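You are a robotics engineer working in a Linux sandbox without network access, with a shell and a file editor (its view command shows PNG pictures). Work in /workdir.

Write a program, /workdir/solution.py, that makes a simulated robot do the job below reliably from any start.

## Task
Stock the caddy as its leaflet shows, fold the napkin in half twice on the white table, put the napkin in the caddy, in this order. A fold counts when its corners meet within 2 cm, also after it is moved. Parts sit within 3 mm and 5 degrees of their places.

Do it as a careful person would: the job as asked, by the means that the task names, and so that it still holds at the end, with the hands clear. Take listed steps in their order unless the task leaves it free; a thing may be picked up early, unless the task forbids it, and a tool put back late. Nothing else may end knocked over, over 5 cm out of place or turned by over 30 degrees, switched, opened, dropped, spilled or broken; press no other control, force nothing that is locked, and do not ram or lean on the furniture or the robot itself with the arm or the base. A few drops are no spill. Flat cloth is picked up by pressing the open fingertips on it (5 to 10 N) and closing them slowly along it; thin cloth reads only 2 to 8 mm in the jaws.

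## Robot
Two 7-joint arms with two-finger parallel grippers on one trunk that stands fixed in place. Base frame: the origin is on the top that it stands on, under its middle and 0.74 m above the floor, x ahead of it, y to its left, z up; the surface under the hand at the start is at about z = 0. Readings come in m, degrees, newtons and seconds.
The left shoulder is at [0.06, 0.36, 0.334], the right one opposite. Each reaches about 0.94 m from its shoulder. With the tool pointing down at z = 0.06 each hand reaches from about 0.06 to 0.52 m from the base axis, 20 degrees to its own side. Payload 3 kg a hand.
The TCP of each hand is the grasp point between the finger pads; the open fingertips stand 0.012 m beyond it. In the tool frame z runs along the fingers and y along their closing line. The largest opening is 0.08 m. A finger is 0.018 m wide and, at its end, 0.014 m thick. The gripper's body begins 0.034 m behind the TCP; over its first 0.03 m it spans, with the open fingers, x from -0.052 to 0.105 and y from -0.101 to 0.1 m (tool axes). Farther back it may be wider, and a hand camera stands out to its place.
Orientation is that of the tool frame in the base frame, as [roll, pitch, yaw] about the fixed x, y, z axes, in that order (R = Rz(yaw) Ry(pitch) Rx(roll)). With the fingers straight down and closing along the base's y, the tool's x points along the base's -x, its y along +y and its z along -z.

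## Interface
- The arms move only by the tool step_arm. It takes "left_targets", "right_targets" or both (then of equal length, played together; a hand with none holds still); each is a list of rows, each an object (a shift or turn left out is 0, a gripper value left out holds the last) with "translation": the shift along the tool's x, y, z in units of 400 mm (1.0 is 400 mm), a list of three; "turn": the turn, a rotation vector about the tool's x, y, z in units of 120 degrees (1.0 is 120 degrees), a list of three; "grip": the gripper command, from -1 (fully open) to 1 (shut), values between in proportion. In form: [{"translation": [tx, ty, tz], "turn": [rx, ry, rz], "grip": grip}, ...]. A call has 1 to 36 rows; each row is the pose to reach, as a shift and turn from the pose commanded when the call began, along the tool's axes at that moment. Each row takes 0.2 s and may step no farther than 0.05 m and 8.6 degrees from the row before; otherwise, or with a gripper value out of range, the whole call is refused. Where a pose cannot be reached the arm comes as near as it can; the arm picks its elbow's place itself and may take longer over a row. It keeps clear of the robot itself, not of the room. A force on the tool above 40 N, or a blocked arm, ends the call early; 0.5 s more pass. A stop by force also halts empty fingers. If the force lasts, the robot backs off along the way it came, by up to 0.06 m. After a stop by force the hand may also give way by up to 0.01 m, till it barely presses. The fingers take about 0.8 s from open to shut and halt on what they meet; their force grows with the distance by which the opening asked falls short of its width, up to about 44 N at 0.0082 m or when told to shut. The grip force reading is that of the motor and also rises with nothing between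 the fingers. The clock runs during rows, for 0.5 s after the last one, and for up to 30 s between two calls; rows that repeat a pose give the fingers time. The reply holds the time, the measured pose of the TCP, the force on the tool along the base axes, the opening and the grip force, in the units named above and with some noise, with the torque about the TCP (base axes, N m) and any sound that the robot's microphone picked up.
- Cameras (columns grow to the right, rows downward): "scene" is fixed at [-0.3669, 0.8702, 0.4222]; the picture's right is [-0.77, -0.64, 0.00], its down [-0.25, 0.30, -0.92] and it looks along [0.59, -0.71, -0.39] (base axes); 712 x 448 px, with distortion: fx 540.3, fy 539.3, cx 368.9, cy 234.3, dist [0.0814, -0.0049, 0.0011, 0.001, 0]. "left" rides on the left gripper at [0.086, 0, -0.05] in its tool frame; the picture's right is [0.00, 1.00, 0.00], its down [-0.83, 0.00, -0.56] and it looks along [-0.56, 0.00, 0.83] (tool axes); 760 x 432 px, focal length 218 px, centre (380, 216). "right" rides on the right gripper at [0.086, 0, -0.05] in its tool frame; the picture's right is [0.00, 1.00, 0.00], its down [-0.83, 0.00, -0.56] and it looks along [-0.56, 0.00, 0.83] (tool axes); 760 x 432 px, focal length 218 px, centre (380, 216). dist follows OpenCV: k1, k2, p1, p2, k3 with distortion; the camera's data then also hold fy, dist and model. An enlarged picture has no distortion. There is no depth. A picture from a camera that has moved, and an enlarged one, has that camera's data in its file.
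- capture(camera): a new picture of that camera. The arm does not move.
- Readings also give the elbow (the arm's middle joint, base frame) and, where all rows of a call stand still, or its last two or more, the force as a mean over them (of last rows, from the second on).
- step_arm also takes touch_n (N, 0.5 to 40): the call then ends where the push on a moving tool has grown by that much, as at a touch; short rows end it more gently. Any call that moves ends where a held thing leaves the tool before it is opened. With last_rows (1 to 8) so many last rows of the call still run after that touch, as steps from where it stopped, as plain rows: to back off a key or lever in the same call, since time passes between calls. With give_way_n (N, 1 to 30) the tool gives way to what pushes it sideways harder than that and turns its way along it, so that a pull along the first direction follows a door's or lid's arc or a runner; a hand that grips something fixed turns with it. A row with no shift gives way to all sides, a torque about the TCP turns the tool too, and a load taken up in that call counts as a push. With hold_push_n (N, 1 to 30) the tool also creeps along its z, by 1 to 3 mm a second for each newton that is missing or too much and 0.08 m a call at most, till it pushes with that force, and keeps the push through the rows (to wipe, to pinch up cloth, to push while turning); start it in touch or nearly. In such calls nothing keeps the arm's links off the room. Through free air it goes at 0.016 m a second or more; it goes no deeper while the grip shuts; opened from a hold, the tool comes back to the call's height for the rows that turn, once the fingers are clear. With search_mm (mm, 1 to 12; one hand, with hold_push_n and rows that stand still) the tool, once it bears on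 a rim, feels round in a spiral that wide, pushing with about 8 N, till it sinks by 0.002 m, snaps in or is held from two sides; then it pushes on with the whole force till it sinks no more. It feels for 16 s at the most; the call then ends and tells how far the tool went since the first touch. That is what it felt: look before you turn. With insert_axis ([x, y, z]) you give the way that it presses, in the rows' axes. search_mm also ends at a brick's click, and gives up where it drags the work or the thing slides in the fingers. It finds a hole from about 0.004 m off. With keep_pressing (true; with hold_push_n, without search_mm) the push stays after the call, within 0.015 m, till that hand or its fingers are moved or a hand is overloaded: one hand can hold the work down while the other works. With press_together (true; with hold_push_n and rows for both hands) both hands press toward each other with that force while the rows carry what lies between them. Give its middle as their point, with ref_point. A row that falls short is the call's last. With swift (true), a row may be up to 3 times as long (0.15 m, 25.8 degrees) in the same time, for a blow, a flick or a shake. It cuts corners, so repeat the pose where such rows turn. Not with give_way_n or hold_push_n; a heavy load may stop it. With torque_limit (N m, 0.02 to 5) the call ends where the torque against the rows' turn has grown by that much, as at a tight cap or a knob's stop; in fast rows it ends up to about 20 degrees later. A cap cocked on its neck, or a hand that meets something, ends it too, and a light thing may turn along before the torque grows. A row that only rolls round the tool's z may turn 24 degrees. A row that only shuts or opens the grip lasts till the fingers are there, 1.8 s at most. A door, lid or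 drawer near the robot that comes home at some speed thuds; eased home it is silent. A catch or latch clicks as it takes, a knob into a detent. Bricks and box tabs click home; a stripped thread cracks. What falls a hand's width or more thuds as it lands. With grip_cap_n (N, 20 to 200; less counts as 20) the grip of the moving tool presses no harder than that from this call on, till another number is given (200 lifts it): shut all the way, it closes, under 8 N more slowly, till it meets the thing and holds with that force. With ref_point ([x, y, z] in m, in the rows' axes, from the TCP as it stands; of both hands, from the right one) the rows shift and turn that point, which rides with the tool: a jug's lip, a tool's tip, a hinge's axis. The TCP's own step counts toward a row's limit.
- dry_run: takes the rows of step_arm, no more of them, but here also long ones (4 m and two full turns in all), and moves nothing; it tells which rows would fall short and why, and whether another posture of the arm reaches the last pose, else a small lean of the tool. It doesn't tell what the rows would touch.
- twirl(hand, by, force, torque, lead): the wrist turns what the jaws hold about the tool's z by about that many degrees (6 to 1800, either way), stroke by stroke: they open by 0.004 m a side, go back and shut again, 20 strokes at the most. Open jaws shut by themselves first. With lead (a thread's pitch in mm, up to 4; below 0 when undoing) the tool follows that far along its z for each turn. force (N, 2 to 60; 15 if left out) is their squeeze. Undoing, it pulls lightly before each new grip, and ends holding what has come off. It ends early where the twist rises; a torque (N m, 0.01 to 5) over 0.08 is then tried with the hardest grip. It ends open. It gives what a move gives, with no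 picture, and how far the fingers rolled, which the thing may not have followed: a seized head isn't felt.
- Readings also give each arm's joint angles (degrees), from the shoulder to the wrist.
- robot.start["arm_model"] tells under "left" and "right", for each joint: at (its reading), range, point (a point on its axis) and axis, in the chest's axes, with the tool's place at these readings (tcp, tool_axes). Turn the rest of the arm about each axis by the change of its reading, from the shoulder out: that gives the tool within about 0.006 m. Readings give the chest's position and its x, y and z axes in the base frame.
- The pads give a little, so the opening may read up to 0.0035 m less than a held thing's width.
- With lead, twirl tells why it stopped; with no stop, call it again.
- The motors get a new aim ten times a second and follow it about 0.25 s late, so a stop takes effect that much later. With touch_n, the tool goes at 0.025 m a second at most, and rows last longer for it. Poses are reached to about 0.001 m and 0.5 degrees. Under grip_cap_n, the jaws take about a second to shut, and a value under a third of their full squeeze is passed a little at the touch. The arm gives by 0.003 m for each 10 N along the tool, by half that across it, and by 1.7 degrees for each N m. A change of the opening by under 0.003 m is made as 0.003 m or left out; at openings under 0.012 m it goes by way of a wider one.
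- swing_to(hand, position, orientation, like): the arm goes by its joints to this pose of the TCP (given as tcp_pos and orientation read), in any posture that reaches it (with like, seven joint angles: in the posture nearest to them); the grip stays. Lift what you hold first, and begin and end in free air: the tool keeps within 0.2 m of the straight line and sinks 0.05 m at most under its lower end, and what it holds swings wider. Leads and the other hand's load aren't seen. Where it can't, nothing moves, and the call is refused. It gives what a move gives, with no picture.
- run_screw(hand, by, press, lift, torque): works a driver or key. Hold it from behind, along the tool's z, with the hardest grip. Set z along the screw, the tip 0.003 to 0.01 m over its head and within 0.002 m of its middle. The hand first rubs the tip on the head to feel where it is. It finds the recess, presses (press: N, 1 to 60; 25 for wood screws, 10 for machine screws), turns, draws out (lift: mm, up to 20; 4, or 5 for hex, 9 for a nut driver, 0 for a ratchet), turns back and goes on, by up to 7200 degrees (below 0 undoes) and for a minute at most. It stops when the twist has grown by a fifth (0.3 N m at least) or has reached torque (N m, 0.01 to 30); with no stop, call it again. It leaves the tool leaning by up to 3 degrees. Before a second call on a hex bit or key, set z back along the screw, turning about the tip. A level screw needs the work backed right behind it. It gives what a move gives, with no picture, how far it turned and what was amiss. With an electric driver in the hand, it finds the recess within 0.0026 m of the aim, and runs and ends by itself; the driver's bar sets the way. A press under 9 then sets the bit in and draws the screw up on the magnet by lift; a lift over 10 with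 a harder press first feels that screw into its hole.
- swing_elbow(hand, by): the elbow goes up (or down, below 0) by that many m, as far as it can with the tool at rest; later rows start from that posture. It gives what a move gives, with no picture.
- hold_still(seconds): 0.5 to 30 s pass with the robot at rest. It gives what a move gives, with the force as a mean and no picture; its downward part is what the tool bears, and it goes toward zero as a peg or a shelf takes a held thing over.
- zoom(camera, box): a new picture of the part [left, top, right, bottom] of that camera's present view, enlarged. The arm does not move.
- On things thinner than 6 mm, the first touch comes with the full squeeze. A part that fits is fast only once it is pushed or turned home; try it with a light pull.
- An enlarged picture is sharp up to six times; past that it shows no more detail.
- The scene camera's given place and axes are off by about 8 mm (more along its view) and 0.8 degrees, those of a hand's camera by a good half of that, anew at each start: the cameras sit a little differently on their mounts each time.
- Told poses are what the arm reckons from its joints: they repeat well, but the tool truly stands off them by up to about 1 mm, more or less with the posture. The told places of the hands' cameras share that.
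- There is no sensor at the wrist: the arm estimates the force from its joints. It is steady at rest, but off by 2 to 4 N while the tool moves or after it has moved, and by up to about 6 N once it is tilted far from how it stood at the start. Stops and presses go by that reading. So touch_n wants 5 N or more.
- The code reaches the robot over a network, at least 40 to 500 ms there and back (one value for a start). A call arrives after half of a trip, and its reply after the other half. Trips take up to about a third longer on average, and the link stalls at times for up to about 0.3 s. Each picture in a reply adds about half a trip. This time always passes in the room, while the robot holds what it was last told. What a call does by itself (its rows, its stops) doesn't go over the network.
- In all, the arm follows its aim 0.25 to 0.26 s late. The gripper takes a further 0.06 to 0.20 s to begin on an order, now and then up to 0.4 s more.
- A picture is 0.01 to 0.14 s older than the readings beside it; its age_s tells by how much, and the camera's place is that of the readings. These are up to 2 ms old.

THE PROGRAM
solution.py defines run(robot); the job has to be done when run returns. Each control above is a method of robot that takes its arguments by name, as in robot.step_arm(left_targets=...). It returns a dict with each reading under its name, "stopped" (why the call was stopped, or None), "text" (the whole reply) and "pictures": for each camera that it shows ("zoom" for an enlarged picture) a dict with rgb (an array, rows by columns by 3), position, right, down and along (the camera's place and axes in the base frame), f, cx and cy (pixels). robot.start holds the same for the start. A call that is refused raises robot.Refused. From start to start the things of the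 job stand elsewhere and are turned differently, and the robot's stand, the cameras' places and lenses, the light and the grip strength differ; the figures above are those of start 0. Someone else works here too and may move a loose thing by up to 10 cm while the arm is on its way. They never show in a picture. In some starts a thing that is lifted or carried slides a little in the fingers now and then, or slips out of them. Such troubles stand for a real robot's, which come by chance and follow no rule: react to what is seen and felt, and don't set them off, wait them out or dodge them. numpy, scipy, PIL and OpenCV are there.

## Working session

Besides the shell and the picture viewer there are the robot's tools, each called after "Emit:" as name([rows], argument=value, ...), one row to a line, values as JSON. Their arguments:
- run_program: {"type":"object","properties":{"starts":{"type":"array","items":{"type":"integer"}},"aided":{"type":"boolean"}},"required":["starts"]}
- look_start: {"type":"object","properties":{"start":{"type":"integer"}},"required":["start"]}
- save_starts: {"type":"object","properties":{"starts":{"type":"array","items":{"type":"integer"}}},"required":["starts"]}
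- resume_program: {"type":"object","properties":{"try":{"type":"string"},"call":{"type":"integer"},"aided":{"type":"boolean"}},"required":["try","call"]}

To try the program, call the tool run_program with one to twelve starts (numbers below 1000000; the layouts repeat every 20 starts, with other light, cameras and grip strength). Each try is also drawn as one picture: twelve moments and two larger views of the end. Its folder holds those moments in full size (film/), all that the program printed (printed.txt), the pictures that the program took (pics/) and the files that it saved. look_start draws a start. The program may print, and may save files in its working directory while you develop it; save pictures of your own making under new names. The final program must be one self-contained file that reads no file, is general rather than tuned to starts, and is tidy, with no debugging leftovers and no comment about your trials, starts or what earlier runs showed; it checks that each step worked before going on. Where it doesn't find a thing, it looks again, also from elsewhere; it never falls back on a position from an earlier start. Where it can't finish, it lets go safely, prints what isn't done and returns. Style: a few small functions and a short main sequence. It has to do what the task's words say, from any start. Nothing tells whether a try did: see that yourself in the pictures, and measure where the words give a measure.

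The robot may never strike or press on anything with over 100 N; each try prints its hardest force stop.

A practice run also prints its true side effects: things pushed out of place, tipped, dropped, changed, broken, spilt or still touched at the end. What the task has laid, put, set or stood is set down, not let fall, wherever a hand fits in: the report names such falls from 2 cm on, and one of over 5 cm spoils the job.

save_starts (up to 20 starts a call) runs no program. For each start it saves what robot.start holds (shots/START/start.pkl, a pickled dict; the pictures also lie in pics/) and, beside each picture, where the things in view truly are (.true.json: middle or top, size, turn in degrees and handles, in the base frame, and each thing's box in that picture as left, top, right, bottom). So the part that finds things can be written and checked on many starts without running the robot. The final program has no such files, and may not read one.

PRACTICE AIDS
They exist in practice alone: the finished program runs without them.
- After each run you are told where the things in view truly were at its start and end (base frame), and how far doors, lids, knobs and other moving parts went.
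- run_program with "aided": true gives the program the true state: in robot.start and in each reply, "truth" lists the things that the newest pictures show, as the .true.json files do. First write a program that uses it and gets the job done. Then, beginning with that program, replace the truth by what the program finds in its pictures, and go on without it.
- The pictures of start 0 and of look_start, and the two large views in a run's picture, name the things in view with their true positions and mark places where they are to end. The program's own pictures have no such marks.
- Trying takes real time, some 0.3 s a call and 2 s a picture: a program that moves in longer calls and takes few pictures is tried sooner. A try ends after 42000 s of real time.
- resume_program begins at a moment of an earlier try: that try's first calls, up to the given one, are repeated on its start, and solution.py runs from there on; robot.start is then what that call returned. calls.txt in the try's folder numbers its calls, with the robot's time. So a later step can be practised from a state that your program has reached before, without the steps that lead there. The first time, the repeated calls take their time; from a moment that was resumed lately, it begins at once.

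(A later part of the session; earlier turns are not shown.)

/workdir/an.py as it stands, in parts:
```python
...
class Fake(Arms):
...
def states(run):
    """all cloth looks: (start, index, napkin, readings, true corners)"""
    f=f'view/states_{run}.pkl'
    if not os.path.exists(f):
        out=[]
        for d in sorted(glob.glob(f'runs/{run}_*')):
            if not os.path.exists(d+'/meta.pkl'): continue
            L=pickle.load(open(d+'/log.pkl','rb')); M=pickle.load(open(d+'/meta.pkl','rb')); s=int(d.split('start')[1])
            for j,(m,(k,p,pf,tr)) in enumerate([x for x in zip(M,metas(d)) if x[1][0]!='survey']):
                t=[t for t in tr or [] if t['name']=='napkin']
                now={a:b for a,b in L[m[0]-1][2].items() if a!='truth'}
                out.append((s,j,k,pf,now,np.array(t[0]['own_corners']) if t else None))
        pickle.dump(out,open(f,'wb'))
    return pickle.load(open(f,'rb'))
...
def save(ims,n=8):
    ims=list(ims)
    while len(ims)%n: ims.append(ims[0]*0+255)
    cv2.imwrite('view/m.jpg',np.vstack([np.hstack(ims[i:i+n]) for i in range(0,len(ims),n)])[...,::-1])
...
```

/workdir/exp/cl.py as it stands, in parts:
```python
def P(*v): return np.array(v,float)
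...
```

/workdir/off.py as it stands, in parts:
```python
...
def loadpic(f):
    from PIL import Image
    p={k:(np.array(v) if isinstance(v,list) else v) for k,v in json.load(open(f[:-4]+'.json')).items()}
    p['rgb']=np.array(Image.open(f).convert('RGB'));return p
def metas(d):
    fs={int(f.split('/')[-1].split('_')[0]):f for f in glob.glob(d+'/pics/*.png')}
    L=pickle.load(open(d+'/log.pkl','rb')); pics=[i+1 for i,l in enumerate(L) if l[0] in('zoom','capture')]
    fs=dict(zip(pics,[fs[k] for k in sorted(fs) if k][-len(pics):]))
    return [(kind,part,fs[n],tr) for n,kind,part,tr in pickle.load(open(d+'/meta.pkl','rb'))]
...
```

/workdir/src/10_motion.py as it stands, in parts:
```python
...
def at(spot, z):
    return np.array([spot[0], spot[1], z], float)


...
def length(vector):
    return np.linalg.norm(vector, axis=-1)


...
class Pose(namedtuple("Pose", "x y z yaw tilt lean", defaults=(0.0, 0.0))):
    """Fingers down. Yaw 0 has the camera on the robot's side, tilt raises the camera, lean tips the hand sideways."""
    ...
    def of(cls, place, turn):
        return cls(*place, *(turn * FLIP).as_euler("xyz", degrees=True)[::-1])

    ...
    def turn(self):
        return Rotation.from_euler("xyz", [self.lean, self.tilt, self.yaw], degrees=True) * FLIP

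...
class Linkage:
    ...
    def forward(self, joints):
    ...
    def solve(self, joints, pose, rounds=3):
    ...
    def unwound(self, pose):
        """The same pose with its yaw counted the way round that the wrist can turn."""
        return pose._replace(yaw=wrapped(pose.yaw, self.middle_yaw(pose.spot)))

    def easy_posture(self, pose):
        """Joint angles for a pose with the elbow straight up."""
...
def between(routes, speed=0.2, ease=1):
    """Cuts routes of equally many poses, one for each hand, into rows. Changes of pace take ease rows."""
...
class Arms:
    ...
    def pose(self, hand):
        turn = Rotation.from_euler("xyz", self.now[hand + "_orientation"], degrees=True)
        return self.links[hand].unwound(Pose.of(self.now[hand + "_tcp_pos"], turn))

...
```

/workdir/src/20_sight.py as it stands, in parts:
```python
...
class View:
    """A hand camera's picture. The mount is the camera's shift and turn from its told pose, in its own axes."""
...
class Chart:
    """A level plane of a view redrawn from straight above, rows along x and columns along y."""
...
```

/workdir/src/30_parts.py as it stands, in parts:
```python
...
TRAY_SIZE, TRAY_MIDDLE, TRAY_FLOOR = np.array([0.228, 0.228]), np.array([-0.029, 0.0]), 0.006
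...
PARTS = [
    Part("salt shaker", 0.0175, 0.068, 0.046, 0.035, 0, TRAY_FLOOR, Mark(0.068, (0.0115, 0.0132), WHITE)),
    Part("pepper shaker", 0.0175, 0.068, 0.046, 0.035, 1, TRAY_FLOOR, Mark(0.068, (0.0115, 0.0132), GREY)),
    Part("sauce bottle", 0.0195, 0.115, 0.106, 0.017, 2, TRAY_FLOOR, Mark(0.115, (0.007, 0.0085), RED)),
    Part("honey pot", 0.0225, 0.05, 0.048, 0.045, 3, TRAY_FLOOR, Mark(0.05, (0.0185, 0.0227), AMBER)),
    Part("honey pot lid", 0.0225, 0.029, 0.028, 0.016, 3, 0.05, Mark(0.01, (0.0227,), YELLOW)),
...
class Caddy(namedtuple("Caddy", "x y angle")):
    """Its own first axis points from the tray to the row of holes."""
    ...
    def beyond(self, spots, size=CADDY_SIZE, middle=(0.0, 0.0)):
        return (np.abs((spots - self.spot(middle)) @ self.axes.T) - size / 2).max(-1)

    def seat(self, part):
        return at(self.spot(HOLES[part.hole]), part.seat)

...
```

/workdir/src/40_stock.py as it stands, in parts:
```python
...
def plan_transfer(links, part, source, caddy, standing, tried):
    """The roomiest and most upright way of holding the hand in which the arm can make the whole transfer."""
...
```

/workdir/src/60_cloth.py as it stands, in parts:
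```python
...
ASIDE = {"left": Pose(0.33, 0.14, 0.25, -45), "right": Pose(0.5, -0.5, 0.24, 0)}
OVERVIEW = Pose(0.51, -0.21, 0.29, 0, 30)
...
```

```bash
cd /workdir && cat > lg2.py <<'EOF'
from an import *
d=f'runs/{sys.argv[1]}_start{sys.argv[2]}'; L=pickle.load(open(d+'/log.pkl','rb'))
lo,hi=int(sys.argv[3]),int(sys.argv[4]); name=sys.argv[5] if len(sys.argv)>5 else None
STD=('time_s','left_','right_','chest','left j','right j')
for i,(n,kw,now) in enumerate(L):
    if (lo<=i+1<=hi) or (lo==0 and now['stopped'] and 'touch' not in now['stopped']):
        p=Fake(now).pose('right'); t=[t for t in now.get('truth') or [] if name and name in t['name']]
        print(i+1,n[:6],now['time_s'],np.round(1000*p.place,1),np.round(p[3:]).astype(int),'F',now['right_ft_force'],'T',now['right_torque'],now['right_finger_gap'],now['right_grasp_force'],len(kw.get('right_targets',[])),(now['stopped'] or '')[:90],[(x.get('middle')) for x in t])
EOF
for s in 59 63 65 62 61; do echo == $s; python3 lg2.py 103 $s 0 0 | cut -c1-230 | head -4; done; python3 - <<'EOF'
import pickle
L=pickle.load(open('/workdir/runs/103_start63/log.pkl','rb'))
print([t for t in L[20][2]['truth'] if 'salt' in t['name']])
EOF
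```

```text
== 59
27 step_a 54.1 [ 476.5 -432.2   52.1] [-30   0   0] F [-0.2, 0.4, 2.8] T [-0.1, -0.21, -0.04] 0.0347 43.8 11 stopped in row 11 (right hand): the force on the tool changed by as much as was asked; the []
44 step_a 82.0 [ 477.3 -490.8   52.7] [-120    0    0] F [-0.7, 0.1, 1.2] T [-0.08, -0.23, -0.02] 0.0347 44.3 11 stopped in row 11 (right hand): the force on the tool changed by as much as was asked; the []
61 step_a 107.6 [ 477.6 -548.5  128.5] [-55   0   0] F [1.0, 1.1, 3.7] T [-0.14, -0.02, -0.05] 0.0157 44.1 11 stopped in row 6 (right hand): the force on the tool changed by as much as was asked; the  []
63 step_a 110.8 [ 478.3 -550.4  128.6] [-55   0   0] F [0.2, 0.9, 3.9] T [-0.14, -0.07, 0.08] 0.0157 43.8 11 stopped in row 5 (right hand): the force on the tool changed by as much as was asked; the  []
== 63
28 step_a 53.2 [ 481.4 -433.    83.4] [-30  -1   0] F [-0.5, 2.5, 3.5] T [-0.18, -0.09, 0.06] 0.0341 44.8 1 stopped in row 1 (right hand): the force on the tool passed its limit at 40 N (the reading []
49 step_a 92.7 [ 479.9 -433.3   80.9] [-30   0   0] F [-0.8, 0.0, 0.7] T [0.07, 0.0, 0.06] 0.0338 45.6 12 stopped in row 2 (right hand): the force on the tool passed its limit at 45 N (the reading []
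53 step_a 97.4 [ 481.3 -434.2   80.1] [-30   0   0] F [-0.5, 1.4, 0.4] T [-0.09, 0.07, -0.1] 0.0338 44.9 12 stopped in row 2 (right hand): the force on the tool changed by as much as was asked; the  []
57 step_a 102.1 [ 478.  -433.    80.6] [-30   0   0] F [0.9, 1.4, 1.1] T [-0.14, 0.11, 0.01] 0.0338 44.3 12 stopped in row 3 (right hand): the force on the tool changed by as much as was asked; the  []
== 65
27 step_a 42.1 [ 477.  -434.3   65.7] [-30   0   0] F [1.9, 3.5, 0.6] T [-0.27, 0.07, 0.26] 0.0346 42.9 11 stopped in row 7 (right hand): the force on the tool changed by as much as was asked; the  []
30 step_a 46.5 [ 478.1 -434.3   53. ] [-30   0   0] F [0.7, 2.0, 1.1] T [-0.14, 0.07, 0.22] 0.0346 42.8 11 stopped in row 11 (right hand): the force on the tool changed by as much as was asked; the []
46 step_a 67.8 [ 477.3 -492.5   52.5] [-120    0    0] F [0.0, 1.7, 1.3] T [-0.16, 0.07, 0.18] 0.0347 43.1 11 stopped in row 11 (right hand): the force on the tool changed by as much as was asked; the []
65 step_a 90.7 [ 477.5 -550.   112.1] [-55   0   0] F [0.4, 3.0, -1.2] T [-0.27, -0.09, 0.17] 0.0169 43.2 11 stopped in row 11 (right hand): the force on the tool changed by as much as was asked; the []
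== 62
27 step_a 46.1 [ 475.9 -431.8   52.5] [-30   0   0] F [-0.8, 0.5, 2.3] T [-0.08, -0.31, -0.02] 0.0346 41.4 11 stopped in row 11 (right hand): the force on the tool changed by as much as was asked; the []
42 step_a 67.0 [ 477.6 -490.2   52.3] [-120    0    0] F [-0.7, 1.6, 1.5] T [-0.22, -0.01, -0.17] 0.0346 40.9 11 stopped in row 11 (right hand): the force on the tool changed by as much as was asked; the []
60 step_a 88.8 [ 477.  -548.2  111.5] [-55   0   0] F [-0.7, -1.2, 2.7] T [0.05, -0.06, 0.09] 0.017 41.1 11 stopped in row 11 (right hand): the force on the tool changed by as much as was asked; the []
78 step_a 111.4 [ 476.8 -606.    53.7] [-60   0   0] F [-1.1, 0.0, 1.3] T [-0.12, -0.16, -0.03] 0.0445 41.2 11 stopped in row 11 (right hand): the force on the tool changed by as much as was asked; the []
== 61
48 step_a 96.4 [ 431.8 -442.    91.9] [-30   0   0] F [-2.3, -1.5, 6.2] T [0.14, -0.28, -0.06] 0.0 29.5 8 stopped in row 6 (right hand): the held thing left the tool; the commanded pose is now the []
74 step_a 138.8 [ 476.2 -431.2   52. ] [-35   0   0] F [-1.0, -1.3, 0.7] T [0.14, -0.11, 0.08] 0.0349 37.9 11 stopped in row 11 (right hand): the force on the tool changed by as much as was asked; the []
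90 step_a 160.1 [ 476.8 -489.9   51.8] [-120    0    0] F [-1.7, -2.5, 0.4] T [0.09, -0.07, 0.14] 0.0347 37.9 11 stopped in row 11 (right hand): the force on the tool changed by as much as was asked; the []
107 step_a 180.9 [ 476.5 -547.7  112.7] [-55   0   0] F [-2.5, -1.3, -0.1] T [0.07, -0.35, 0.18] 0.017 38.2 11 stopped in row 11 (right hand): the force on the tool changed by as much as was asked; the []
[{'name': 'white salt shaker', 'centre': [0.402, -0.447, 0.04], 'size': [0.035, 0.035, 0.068], 'yaw': 90.0, 'tilt': 0, 'foot_top_z': [0.006, 0.074]}]
```

```bash
cd /workdir && sed -i "s/\[(x.get('middle')) for x in t\]/[(x['centre'],x['tilt']) for x in t]/; s/(now\['stopped'\] or '')\[:90\]/(now['stopped'] or '')[15:16].join(['',''])+(now['stopped'] or '')[11:18]+(now['stopped'] or '')[31:70]/; s/'touch' not in now/'by as much' not in now/" lg2.py; python3 lg2.py 103 63 21 30 salt | cut -c1-220; echo; for s in 59 65; do python3 lg2.py 103 $s 0 0 | cut -c1-230; done; echo; python3 lg2.py 103 59 53 63 bottle | cut -c1-220;  python3 lg2.py 103 65 22 30 salt | cut -c1-220
```

```text
21 step_a 42.4 [ 403.6 -447.5   52. ] [-30   0   0] F [-1.1, 2.3, 2.5] T [-0.3, 0.05, 0.03] 0.0489 0.0 9  [([0.402, -0.447, 0.04], 0)]
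22 step_a 43.5 [ 403.7 -447.4   52.1] [-30   0   0] F [-1.1, 2.1, 2.2] T [-0.28, 0.01, 0.0] 0.0489 0.0 1  [([0.402, -0.447, 0.04], 0)]
23 step_a 44.5 [ 403.  -447.5   52. ] [-30   0   0] F [-0.9, 1.7, 1.2] T [-0.22, -0.01, -0.02] 0.0489 0.1 1  [([0.402, -0.447, 0.04], 0)]
24 step_a 46.5 [ 402.9 -447.4   52. ] [-30   0   0] F [-0.9, 1.9, 1.3] T [-0.24, -0.03, -0.04] 0.0346 45.4 1  [([0.402, -0.447, 0.04], 0)]
25 step_a 49.5 [ 476.9 -432.4   86.6] [-30   0   0] F [-1.2, 1.6, -1.1] T [-0.24, -0.12, 0.0] 0.0338 44.6 8  [([0.471, -0.434, 0.056], 19)]
26 step_a 50.7 [ 480.3 -433.2   85. ] [-30   0   0] F [-0.6, 3.8, 13.3] T [-0.29, 0.07, -0.01] 0.0338 45.1 2  [([0.474, -0.434, 0.055], 21)]
27 step_a 51.7 [ 481.5 -432.9   84.1] [-30  -1   0] F [4.2, 6.8, 28.2] T [-0.36, 0.14, 0.03] 0.0338 44.6 1  [([0.475, -0.434, 0.054], 23)]
28 step_a 53.2 [ 481.4 -433.    83.4] [-30  -1   0] F [-0.5, 2.5, 3.5] T [-0.18, -0.09, 0.06] 0.0341 44.8 1 1row 1 (the force on the tool passed its limit  [([0.475, -0.433, 0.054], 22)]
29 step_a 54.6 [ 480.6 -433.2  199.2] [-30  -1   1] F [2.0, 2.8, -1.5] T [-0.16, 0.23, -0.06] 0.0338 45.1 3  [([0.474, -0.434, 0.17], 22)]
30 step_a 56.6 [ 460.1 -420.8  299.9] [ 0 30  0] F [1.6, 3.1, -1.6] T [-0.1, 0.24, 0.07] 0.0338 44.6 6  [([0.441, -0.425, 0.278], 50)]

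122 step_a 203.1 [ 478.4 -548.9  135.9] [-55   0   0] F [-0.5, -1.8, 4.8] T [0.12, -0.15, 0.05] 0.016 44.0 12 4row 4 (the force on the tool passed its limit  []
114 step_a 153.5 [ 253.9 -448.7   22. ] [-45  25   0] F [0.3, 0.8, 0.3] T [-0.12, 0.07, 0.14] 0.0328 42.9 1 1row 1 (the force on the tool passed its limit  []

53 zoom 94.1 [ 400.9 -592.   171.5] [-55   0   0] F [0.6, 0.1, 1.6] T [-0.05, -0.11, -0.04] 0.0308 0.1 0  [([0.402, -0.593, 0.064], 0)]
54 step_a 95.8 [ 401.8 -592.1  142.6] [-55   0   0] F [0.2, -0.9, 0.3] T [0.07, -0.12, -0.05] 0.0308 0.1 1  [([0.402, -0.593, 0.064], 0)]
55 step_a 98.1 [ 402.  -592.5  112.3] [-55   0   0] F [-0.6, 0.3, 3.4] T [-0.12, -0.11, 0.05] 0.0308 0.2 7  [([0.402, -0.593, 0.064], 0)]
56 step_a 99.1 [ 401.9 -592.2  112.3] [-55   0   0] F [-0.3, 0.3, 3.1] T [-0.08, -0.12, 0.01] 0.0308 0.0 1  [([0.402, -0.593, 0.064], 0)]
57 step_a 100.5 [ 401.8 -592.1  112.2] [-55   0   0] F [-0.3, 0.0, 3.5] T [-0.06, -0.12, 0.01] 0.0169 44.2 1  [([0.402, -0.593, 0.064], 0)]
58 step_a 103.2 [ 475.7 -547.7  146.4] [-55   0   0] F [-0.2, -0.6, -1.3] T [-0.12, -0.17, -0.05] 0.0157 44.0 9  [([0.476, -0.549, 0.082], 1)]
59 step_a 104.5 [ 477.3 -549.4  138.2] [-55   0   0] F [0.3, -0.8, 0.5] T [0.14, -0.16, 0.04] 0.0157 43.6 2  [([0.477, -0.55, 0.074], 1)]
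60 step_a 105.5 [ 477.1 -548.3  138. ] [-55   0   0] F [0.5, -0.7, 0.4] T [0.07, -0.07, -0.01] 0.0157 43.9 1  [([0.477, -0.549, 0.073], 1)]
61 step_a 107.6 [ 477.6 -548.5  128.5] [-55   0   0] F [1.0, 1.1, 3.7] T [-0.14, -0.02, -0.05] 0.0157 44.1 11 6row 6 (the force on the tool changed by as muc [([0.478, -0.55, 0.064], 1)]
62 step_a 108.9 [ 478.3 -550.1  137.4] [-55   0   0] F [-0.3, 1.1, 0.1] T [-0.2, -0.02, -0.11] 0.0157 43.6 2  [([0.478, -0.551, 0.073], 1)]
63 step_a 110.8 [ 478.3 -550.4  128.6] [-55   0   0] F [0.2, 0.9, 3.9] T [-0.14, -0.07, 0.08] 0.0157 43.8 11 5row 5 (the force on the tool changed by as muc [([0.478, -0.55, 0.064], 1)]
22 step_a 35.4 [ 401.9 -447.4   51.1] [-30   0   0] F [0.8, 2.5, -0.7] T [-0.19, 0.0, 0.15] 0.049 0.1 1  [([0.402, -0.447, 0.04], 0)]
23 step_a 36.1 [ 402.5 -449.    53.1] [-30   0   0] F [0.6, 1.7, -1.5] T [-0.18, 0.06, 0.07] 0.049 0.0 1  [([0.402, -0.447, 0.04], 0)]
24 step_a 37.1 [ 402.4 -448.9   53. ] [-30   0   0] F [0.4, 1.5, -1.4] T [-0.16, 0.04, 0.05] 0.0346 43.5 1  [([0.402, -0.448, 0.04], 0)]
25 step_a 39.2 [ 476.3 -433.5   86.2] [-30   0   0] F [-0.4, 0.7, -1.6] T [-0.11, -0.12, 0.0] 0.0346 42.8 8  [([0.476, -0.433, 0.073], 0)]
26 step_a 40.2 [ 476.5 -433.7   78. ] [-30   0   0] F [0.9, 0.9, -0.3] T [-0.01, 0.1, 0.33] 0.0346 43.1 2  [([0.476, -0.433, 0.065], 1)]
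27 step_a 42.1 [ 477.  -434.3   65.7] [-30   0   0] F [1.9, 3.5, 0.6] T [-0.27, 0.07, 0.26] 0.0346 42.9 11 7row 7 (the force on the tool changed by as muc [([0.476, -0.434, 0.053], 0)]
28 step_a 43.1 [ 476.6 -435.4   77.8] [-30   0   0] F [1.0, 3.5, -1.0] T [-0.37, 0.06, 0.07] 0.0346 43.1 2  [([0.476, -0.435, 0.065], 0)]
29 step_a 43.8 [ 478.  -434.8   78.7] [-30   0   0] F [1.2, 2.8, -0.5] T [-0.34, 0.17, 0.04] 0.0346 43.0 1  [([0.477, -0.434, 0.066], 0)]
30 step_a 46.5 [ 478.1 -434.3   53. ] [-30   0   0] F [0.7, 2.0, 1.1] T [-0.14, 0.07, 0.22] 0.0346 42.8 11 1row 11  the force on the tool changed by as mu [([0.477, -0.434, 0.04], 0)]
```

```bash
cd /workdir && cat > slips.py <<'EOF'
from an import *
for d in sorted(sum([glob.glob(f'runs/{r}_*') for r in sys.argv[1:]],[])):
    if not os.path.exists(d+'/log.pkl'): continue
    L=pickle.load(open(d+'/log.pkl','rb')); n0=0
    for i,(n,kw,now) in enumerate(L[:-2]):
        r=kw.get('right_targets',[])
        if len(r)==1 and r[0].get('grip')==1 and now['right_finger_gap']>0.012 and 'hold_push_n' not in kw and now['right_tcp_pos'][1]<-0.38:
            n0+=1; g=now['right_finger_gap']; gs=[]
            for j in range(i+1,min(i+5,len(L))):
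                if any(x.get('grip',1)<1 for x in L[j][1].get('right_targets',[])) or 'touch_n' in L[j][1]: break
                gs.append(L[j][2]['right_finger_gap'])
                if abs(gs[-1]-g)>0.00035:
                    nw=L[j][2]; print(d[5:],j+1,'g',g,gs,'from',np.round(1000*np.array(now['right_tcp_pos'])),'at',np.round(1000*np.array(nw['right_tcp_pos'])),'dt %.1f'%(nw['time_s']-now['time_s']),len(L[j][1].get('right_targets',[])),(nw['stopped'] or '')[:18],[l for l in nw['text'].split('\n') if 'sound' in l or 'hear' in l]); break
    print(d[5:],n0,end='; ')
EOF
python3 slips.py 103 094 079 057 | cut -c1-330; python3 lg2.py 103 62 128 136 cap | cut -c1-260
```

```text
057_start1 0; 057_start14 63 g 0.0448 [0.0444] from [ 328. -560.   53.] at [ 477. -606.  185.] dt 2.2 8  []
057_start14 112 g 0.0328 [0.0] from [ 253. -519.   22.] at [ 452. -495.  173.] dt 2.4 9 stopped in row 9 ( ['heard: thud']
057_start14 7; 057_start15 17 g 0.0347 [0.0109] from [ 403. -446.   52.] at [ 444. -439.  128.] dt 1.5 5 stopped in row 5 ( []
057_start15 9; 057_start2 0; 057_start3 0; 057_start5 0; 057_start6 0; 057_start9 0; 079_start10 0; 079_start12 0; 079_start16 8; 079_start17 8; 079_start18 8; 079_start19 8; 079_start2 0; 079_start3 0; 079_start5 0; 079_start6 0; 079_start7 0; 079_start9 0; 094_start42 8; 094_start43 98 g 0.0328 [0.0] from [ 254. -446.   22.] a
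094_start43 6; 094_start44 8; 094_start45 8; 094_start46 36 g 0.0347 [0.0] from [ 402. -518.   52.] at [ 417. -513.  126.] dt 1.4 6 stopped in row 4 ( []
094_start46 9; 094_start47 8; 094_start48 8; 094_start49 53 g 0.0168 [0.0] from [ 403. -593.  113.] at [ 430. -575.  178.] dt 1.5 5 stopped in row 4 ( []
094_start49 9; 094_start50 2; 094_start51 8; 094_start52 2; 094_start53 8; 103_start54 8; 103_start55 24 g 0.0348 [0.024] from [ 403. -448.   52.] at [ 449. -439.   87.] dt 1.6 8 stopped in row 7 ( []
103_start55 9; 103_start56 8; 103_start57 8; 103_start58 9; 103_start59 58 g 0.0169 [0.0157] from [ 402. -592.  112.] at [ 476. -548.  146.] dt 2.7 9  []
103_start59 8; 103_start60 8; 103_start61 48 g 0.0347 [0.0] from [ 401. -446.   52.] at [ 432. -442.   92.] dt 1.8 8 stopped in row 6 ( []
103_start61 122 g 0.0445 [0.0205] from [ 327. -559.   54.] at [ 404. -584.  103.] dt 2.1 14 stopped in row 9 ( []
103_start61 10; 103_start62 129 g 0.0326 [0.0] from [ 253. -520.   22.] at [ 333. -509.   56.] dt 2.3 20 stopped in row 9 ( []
103_start62 8; 103_start63 25 g 0.0346 [0.0338] from [ 403. -447.   52.] at [ 477. -432.   87.] dt 3.0 8  []
103_start63 1; 103_start64 8; 103_start65 8; 
128 step_a 183.9 [ 253.  -519.9   22.3] [40 25  1] F [0.8, -1.0, 2.5] T [0.21, -0.01, -0.1] 0.0326 41.0 1  [([0.478, -0.434, 0.072], 0), ([0.254, -0.52, 0.014], 0), ([0.254, -0.593, 0.015], 0)]
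129 step_a 186.2 [ 332.8 -509.2   55.9] [40 25 -1] F [-1.2, -0.9, 0.1] T [-0.09, -0.01, -0.27] 0.0 28.0 20 9row 9 (the held thing left the tool; the comma [([0.478, -0.434, 0.072], 0), ([0.34, -0.486, 0.014], 180), ([0.254, -0.593, 0.015], 0)]
130 step_a 187.5 [ 331.5 -508.7  200.4] [40 25  0] F [-0.8, -0.6, 0.2] T [0.09, -0.06, -0.25] 0.0 28.1 4  [([0.478, -0.434, 0.072], 0), ([0.34, -0.486, 0.014], 180), ([0.254, -0.593, 0.015], 0)]
131 step_a 189.3 [ 461.  -419.8  299.5] [ 0 30  0] F [0.1, -1.6, -0.1] T [0.09, 0.01, -0.23] 0.0 28.6 6  [([0.478, -0.434, 0.072], 0), ([0.34, -0.486, 0.014], 180), ([0.254, -0.593, 0.015], 0)]
132 captur 189.3 [ 461.  -419.8  299.5] [ 0 30  0] F [0.1, -1.6, -0.1] T [0.09, 0.01, -0.23] 0.0 28.6 0  [([0.478, -0.434, 0.072], 0), ([0.34, -0.486, 0.014], 180), ([0.254, -0.593, 0.015], 0)]
133 step_a 193.9 [ 372.8 -529.1  209.6] [137   0   0] F [1.0, 1.6, 1.8] T [-0.32, 0.1, 0.0] 0.0 28.2 19  [([0.478, -0.434, 0.072], 0), ([0.34, -0.486, 0.014], 180), ([0.254, -0.593, 0.015], 0)]
134 zoom 193.9 [ 372.8 -529.1  209.6] [137   0   0] F [1.0, 1.6, 1.8] T [-0.32, 0.1, 0.0] 0.0 28.2 0  [([0.478, -0.434, 0.072], 0), ([0.34, -0.486, 0.014], 180), ([0.254, -0.593, 0.015], 0)]
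135 step_a 197.2 [ 373.4 -529.8  209.4] [46  0  0] F [-0.8, 1.2, 1.4] T [-0.24, -0.16, -0.09] 0.0 28.5 13  [([0.478, -0.434, 0.072], 0), ([0.34, -0.486, 0.014], 180), ([0.254, -0.593, 0.015], 0)]
136 zoom 197.2 [ 373.4 -529.8  209.4] [46  0  0] F [-0.8, 1.2, 1.4] T [-0.24, -0.16, -0.09] 0.0 28.5 0  [([0.478, -0.434, 0.072], 0), ([0.34, -0.486, 0.014], 180), ([0.254, -0.593, 0.015], 0)]
```

```bash
cd /workdir; cat viz.py | cut -c1-200 | head -30; python3 - <<'EOF'
from an import *
ims=[]
d='runs/103_start62'; L=pickle.load(open(d+'/log.pkl','rb')); M=pickle.load(open(d+'/meta.pkl','rb'))
for m,(k,p,f,tr) in zip(M,metas(d)):
    if 120<m[0]<156:
        v=View(loadpic(f),np.zeros(6)); print(m[0],f,end='; ')
        for spot in ([(0.254,-0.52),(0.254,-0.593)] if m[0]<128 else [(0.34,-0.486)]):
            c=Chart(v,np.array(spot),0.03,0.021,0.00025); im=np.ascontiguousarray(c.rgb.astype(np.uint8)); cv2.putText(im,str(m[0]),(3,16),0,0.6,(0,200,0),2); ims.append(im)
for m,(k,p,f,tr) in list(zip(M,metas(d)))[:4]:
    v=View(loadpic(f),np.zeros(6)); c=Chart(v,np.array((0.254,-0.52)),0.03,0.021,0.00025); ims.append(np.ascontiguousarray(c.rgb.astype(np.uint8)))
save(ims,6)
EOF
```

```text
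from off import *
from PIL import Image
def px(c,s): return tuple(int(round(x)) for x in ((np.array(s)[:2]-c.origin)/c.step)[::-1])
def drawnap(n,label=''):
    c=n.chart; im=np.ascontiguousarray(c.rgb.astype(np.uint8))
    cv2.polylines(im,[np.array([px(c,s) for s in n.outline])],True,(0,160,0),1)
    for t in n.tips():
        cv2.line(im,px(c,t.spot),px(c,t.spot+0.03*towards(t.inward)),(0,0,255),2)
        cv2.putText(im,'%d'%t.angle,px(c,t.spot),0,0.45,(0,0,0),1)
    cv2.putText(im,label,(3,14),0,0.45,(0,0,255),1)
    return im
def sheet(ims,cols,out='view/m.jpg',scale=1):
    h=max(i.shape[0] for i in ims);w=max(i.shape[1] for i in ims)
    S=np.zeros((h*((len(ims)+cols-1)//cols),w*cols,3),np.uint8)
    for k,i in enumerate(ims): S[k//cols*h:k//cols*h+i.shape[0],k%cols*w:k%cols*w+i.shape[1]]=np.clip(i,0,255)
    if scale!=1: S=cv2.resize(S,None,fx=scale,fy=scale,interpolation=cv2.INTER_AREA)
    Image.fromarray(S).save(out,quality=88)
123 runs/103_start62/pics/148_zoom.png; 125 runs/103_start62/pics/151_zoom.png; 134 runs/103_start62/pics/161_zoom.png; 136 runs/103_start62/pics/163_zoom.png; 138 runs/103_start62/pics/165_zoom.png; 140 runs/103_start62/pics/167_zoom.png; 144 runs/103_start62/pics/172_zoom.png; 146 runs/103_start62/pics/174_zoom.png; 
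```

View /workdir/view/m.jpg

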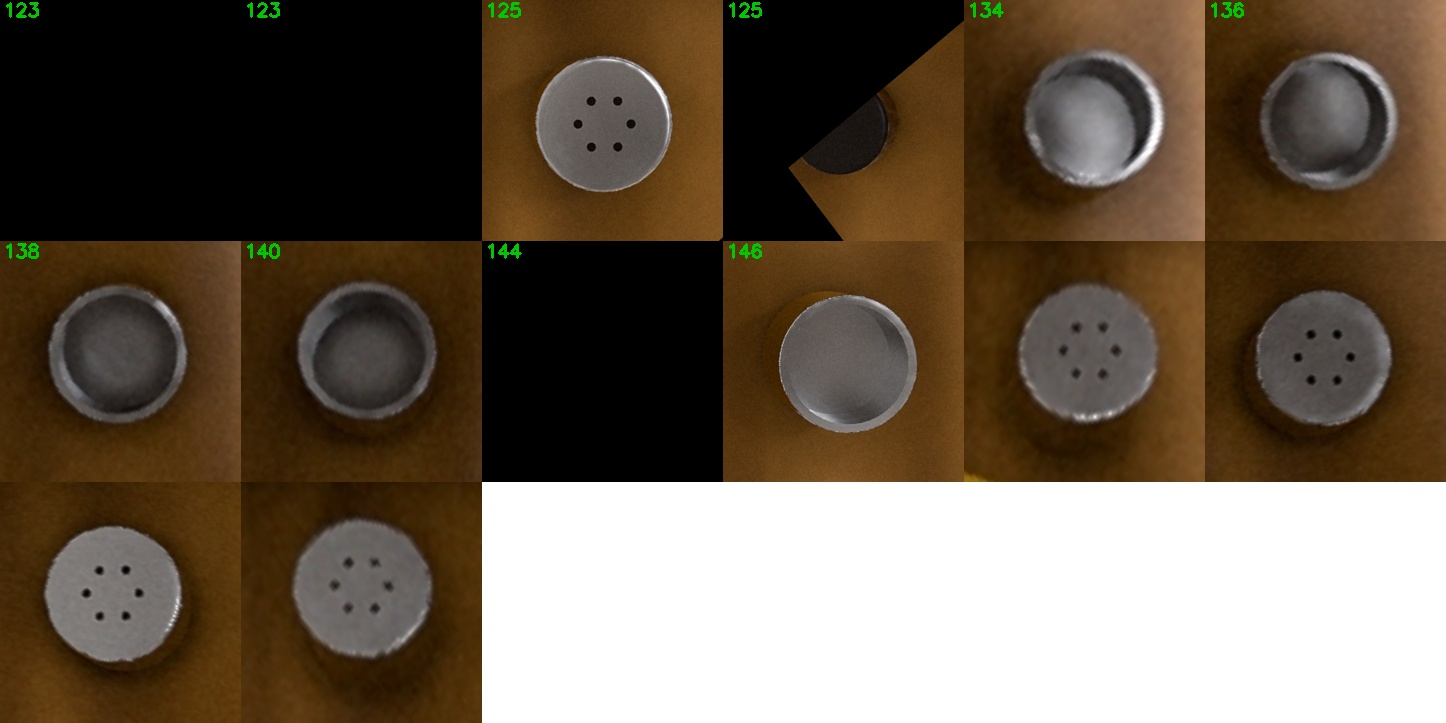

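```bash
cd /workdir && cat > t24.py <<'EOF'
from an import *
np.set_printoptions(suppress=True,linewidth=200)
print(LK['right'].model['range'].tolist(),LK['left'].model['range'].tolist())
def trace(h,poses):
    L=LK[h]; j=L.easy_posture(poses[0]); lo,hi=L.model['range'].T; m=999; e=0; el=-9
    for p in between([[L.unwound(p) for p in poses]])[0]:
        j=L.solve(j,p); t,_,_,pts=L.forward(j); e=max(e,length(t-p.place)); m=min(m,np.minimum(j-lo,hi-j).min()); el=max(el,L.side*(pts[3][1]-L.shoulder[1]))
    return j.round().astype(int).tolist(),round(m),round(e,4),round(el,2),pts[3].round(2).tolist(),pts[5].round(2).tolist()
for M in [(0.38,-0.15,0.22),(0.42,-0.12,0.22)]:
  for t in (45,-45):
    cap=Pose(*M,0,t,90)
    for tau in (0,25):
        put=Pose(0,0,0,40,tau); g=Pose.of(cap.place,cap.turn*put._replace(tilt=0).turn.inv()*put.turn)
        print(M,t,tau,'R',np.round(g[3:]),trace('right',[OVERVIEW,g]))
    print('   L',trace('left',[ASIDE['left'],Pose(M[0],M[1]+0.1,M[2],0,-t,-90),Pose(M[0],M[1]+0.017,M[2],0,-t,-90)]))
EOF
python3 t24.py; grep -v "^[. ]*$" runs/094_start43/printed.txt | tail -22 | cut -c1-160 | tr '\n' '|'| sed 's/  */ /g'
```

```text
[[-164.0, 164.0], [-99.0, 99.0], [-164.0, 164.0], [6.0, 174.0], [-164.0, 164.0], [-33.0, 179.0], [-209.0, 119.0]] [[-164.0, 164.0], [-99.0, 99.0], [-164.0, 164.0], [6.0, 174.0], [-164.0, 164.0], [-33.0, 179.0], [-209.0, 119.0]]
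(0.38, -0.15, 0.22) 45 0 R [-0. 45. 90.] ([6, 3, -6, 159, 91, 90, -27], 15, np.float64(0.0), np.float64(-0.0), [0.16, -0.36, 0.65], [0.35, -0.36, 0.3])
(0.38, -0.15, 0.22) 45 25 R [ 33.  40. 113.] ([1, 23, -2, 143, 75, 112, -34], 31, np.float64(0.0), np.float64(0.0), [0.26, -0.36, 0.59], [0.43, -0.37, 0.24])
   L ([87, 22, -43, 139, 138, 82, -108], 12, np.float64(0.0), np.float64(0.06), [0.12, 0.19, 0.61], [0.34, 0.07, 0.3])
(0.38, -0.15, 0.22) -45 0 R [ -0. -45.  90.] ([24, 3, -23, 159, 91, 91, -117], 11, np.float64(0.0), np.float64(0.02), [0.16, -0.35, 0.65], [0.35, -0.36, 0.3])
(0.38, -0.15, 0.22) -45 25 R [ 33. -40.  67.] ([24, -1, -18, 152, 70, 81, -103], 19, np.float64(0.0), np.float64(0.01), [0.14, -0.35, 0.65], [0.39, -0.33, 0.36])
   L ([51, 16, -7, 138, 132, 74, -25], 17, np.float64(0.0), np.float64(0.04), [0.17, 0.24, 0.61], [0.35, 0.07, 0.3])
(0.42, -0.12, 0.22) 45 0 R [-0. 45. 90.] ([7, 8, -2, 152, 95, 88, -25], 22, np.float64(0.0), np.float64(-0.01), [0.18, -0.35, 0.64], [0.39, -0.33, 0.3])
(0.42, -0.12, 0.22) 45 25 R [ 33.  40. 113.] ([1, 26, 2, 137, 80, 110, -30], 37, np.float64(0.0), np.float64(-0.01), [0.27, -0.35, 0.58], [0.46, -0.34, 0.24])
   L ([81, 23, -43, 138, 133, 85, -106], 13, np.float64(0.0), np.float64(0.06), [0.14, 0.19, 0.6], [0.38, 0.1, 0.3])
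(0.42, -0.12, 0.22) -45 0 R [ -0. -45.  90.] ([21, 8, -15, 153, 96, 90, -115], 18, np.float64(0.0), np.float64(0.01), [0.18, -0.34, 0.64], [0.39, -0.33, 0.3])
(0.42, -0.12, 0.22) -45 25 R [ 33. -40.  67.] ([20, 5, -11, 144, 74, 81, -102], 25, np.float64(0.0), np.float64(-0.0), [0.17, -0.34, 0.64], [0.43, -0.3, 0.35])
   L ([46, 18, -9, 137, 126, 76, -23], 17, np.float64(0.0), np.float64(0.04), [0.19, 0.24, 0.61], [0.39, 0.1, 0.3])
 sighted [ 0.5 -0.1] 0.29/0.37|honey pot 84.4| sighted [ 0.2 -0.5] 0.49/0.49| sighted [1.9 0. ] 0.50/0.50| lowered [0 0] -1.4| sighted [-0.9 0.7] 0.42/0.42|honey pot lid 103.2| sighted [-0. 0.7] 0.53/0.53| sighted [1.2 0.1] 0.49/0.49| lowered [0 0] 0.3| sighted [0. 1.] 0.43/0.43|salt cap 120.7| sighted [-0.2 -0. ] 0.60/0.60|TROUBLE a move ended early: stopped in row 9 (right hand): the held thing left the tool; the commanded pose is now the measured one| search 0.53/0.31 search 0.31/0.22 search 0.54/0.11salt cap 152.3|TROUBLE there is no safe way to move the salt cap| search 0.52/0.32 search 0.32/0.21 search 0.55/0.11salt cap 173.8|TROUBLE there is no safe way to move the salt cap| search 0.51/0.31 search 0.31/0.20 search 0.58/0.10salt cap 195.2|TROUBLE there is no safe way to move the salt cap|EXC Trouble('there is no safe way to move the salt cap') [('run', 1207), ('main', 1270), ('stock_caddy', 619), ('plan_transfer', 541)]|real 320.85510659217834 21:36:30|
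```

```bash
cd /workdir && python3 lg2.py 094 43 98 99 cap | cut -c1-330; cat t21.py | cut -c1-250; cat > t25.py <<'EOF'
from an import *
import time
caddy=Caddy(0.357,-0.52,0.); L=LK['right']
src={0:(0.402,-0.447),1:(0.402,-0.52),2:(0.402,-0.593),3:(0.328,-0.56),4:(0.328,-0.48),5:(0.254,-0.447),6:(0.254,-0.52),7:(0.254,-0.593)}
k=int(sys.argv[1]); part=PARTS[k]
standing={p:caddy.seat(p) for p in PARTS[:k]}|{PARTS[i]:at(src[i],0.006) for i in range(k+1,8)}
from multiprocessing import Pool
def f(s):
    s=np.array(s)
    if caddy.beyond(s)<part.radius and caddy.beyond(s,TRAY_SIZE,TRAY_MIDDLE)>-part.radius: return ' '
    if any(length(s-v[:2])<part.radius+p.radius for p,v in standing.items()): return 'o'
    try: p,r,q=plan_transfer(L,part,at(s,0.006*(caddy.beyond(s)<0)),caddy,standing,[]); return '.123456'[int(p.tilt//8)]
    except Trouble: return 'X'
ys=np.r_[-0.616,-0.6,-0.57,-0.52,-0.47,-0.44,-0.424,-0.38,-0.35]; xs=np.r_[0.232,0.25,0.3,0.36,0.4,0.415,0.424,0.53,0.56]
t=time.time()
with Pool(2) as P: R=P.map(f,[(x,y) for x in xs for y in ys])
for i,x in enumerate(xs): print(x,' '.join(R[i*len(ys):(i+1)*len(ys)]))
print(time.time()-t)
EOF
python3 t25.py 5
```

```text
98 step_a 135.0 [ 462.8 -433.8  176.5] [-45  25   0] F [2.5, 0.2, -1.1] T [-0.17, 0.26, 0.11] 0.0 21.3 9 9row 9 (the held thing left the tool; the comma [([0.437, -0.479, 0.024], 131), ([0.254, -0.52, 0.014], 0), ([0.254, -0.593, 0.015], 0)]
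99 step_a 135.8 [ 462.6 -433.6  199.4] [-45  25   0] F [0.5, 0.3, -1.9] T [-0.03, 0.14, -0.04] 0.0 21.5 1  [([0.437, -0.479, 0.024], 131), ([0.254, -0.52, 0.014], 0), ([0.254, -0.593, 0.015], 0)]
from an import *
caddy=Caddy(0.357,-0.52,0.)
F=[(0.402,-0.447),(0.402,-0.52),(0.402,-0.593),(0.328,-0.56),(0.328,-0.48),(0.254,-0.447),(0.254,-0.52),(0.254,-0.593)]
feet={p:at(f,TRAY_FLOOR) for p,f in zip(PARTS,F)}
for i,p in enumerate(PARTS):
    t=time.time(); standing={o:feet[o] for o in PARTS[i+1:]}|{o:caddy.seat(o) for o in PARTS[:i]}
    pick,route,put=plan_transfer(LK['right'],p,feet[p],caddy,standing,[])
    print(p.name,np.round(pick,3).tolist(),[(round(1000*r.x),round(1000*r.z)) for r in route[1:]],np.round(put,3).tolist(),round(time.time()-t,1))
    m=caddy.spot((0.05,0.02)); h=put._replace(x=m[0],y=m[1],z=.19); j=LK['right'].easy_posture(h); print('   hub',j.round(),LK['right'].follows(j,between([[h,put.height(.19),put.shifted(up=.075),*way_to(pick,put),pick,*route,put]])[0],0))
0.232 X o 4 o 4 X X X X
0.25 o o o o 3 4 4 X 4
0.3 . . . . 1 3 3 3 3
0.36 X . . . . . . . .
0.4 X X . . . . . . .
0.415 X X X X . X X . .
0.424 X X X X . X . . .
0.53 X X 3 . . . . . .
0.56 X 4 . . 1 1 1 . .
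31.140929698944092
```

```bash
cd /workdir; python3 - <<'EOF'
import pickle,glob,numpy as np
for d in sorted(glob.glob('/workdir/runs/103_*')+glob.glob('/workdir/runs/094_*')):
    try: L=pickle.load(open(d+'/log.pkl','rb'))
    except: continue
    last={}
    for i,(n,kw,now) in enumerate(L):
        for t in now.get('truth') or []:
            if t['name'] in('steel shaker cap','white table top'): continue
            c=np.array(t.get('centre',t.get('top',[0,0,0])))
            if t['name'] in last and np.linalg.norm(c-last[t['name']][1])>0.02 and now['right_finger_gap']>0.0 and (now['right_grasp_force']<5) and last[t['name']][2]<5 and last[t['name']][0]>=i-1 and (t['name']!='napkin' or now['time_s']<190): print(d[-11:],i+1,now['time_s'],t['name'],last[t['name']][1],c)
            last[t['name']]=(i,c,now['right_grasp_force'])
EOF
grep -h TROUBLE runs/103_start58/printed.txt; python3 - <<'EOF'
from an import *
d='runs/103_start61'; ims=[cv2.resize(loadpic(f)['rgb'],(380,380)) for k,p,f,tr in metas(d)[:4]]; save(ims,4)
EOF
head -c 900 runs/103_start61/printed.txt
```

```text
TROUBLE something is not where it should stand
     search 0.26/0.16     search 0.23/0.13     search 0.07/0.03     search 0.35/0.34     search 0.31/0.20     search 0.22/0.10     search 0.37/0.25     search 0.45/0.14     search 0.69/0.55     search 0.55/0.42     search 0.49/0.17salt shaker 31.7
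     sighted [0.5 0.7] 0.56/0.56
     sighted [-2.  -2.9] 0.09/0.21
TROUBLE something is not where it should stand
     search 0.31/0.12     search 0.33/0.11     search 0.25/0.03     search 0.55/0.11     search 0.45/0.12     search 0.60/0.53     search 0.53/0.21     search 0.55/0.13salt shaker 76.5
     sighted [0.6 1.2] 0.49/0.49
     sighted [-0.3  0.5] 0.47/0.47
TROUBLE a move ended early: stopped in row 6 (right hand): the held thing left the tool; the commanded pose is now the measured one
     search 0.36/0.12     search 0.32/0.11     search 0.25/0.02     search 0.56/0.11     search 0.44/0.11     search 0.55/0.50     search 0.50/0.20     
```

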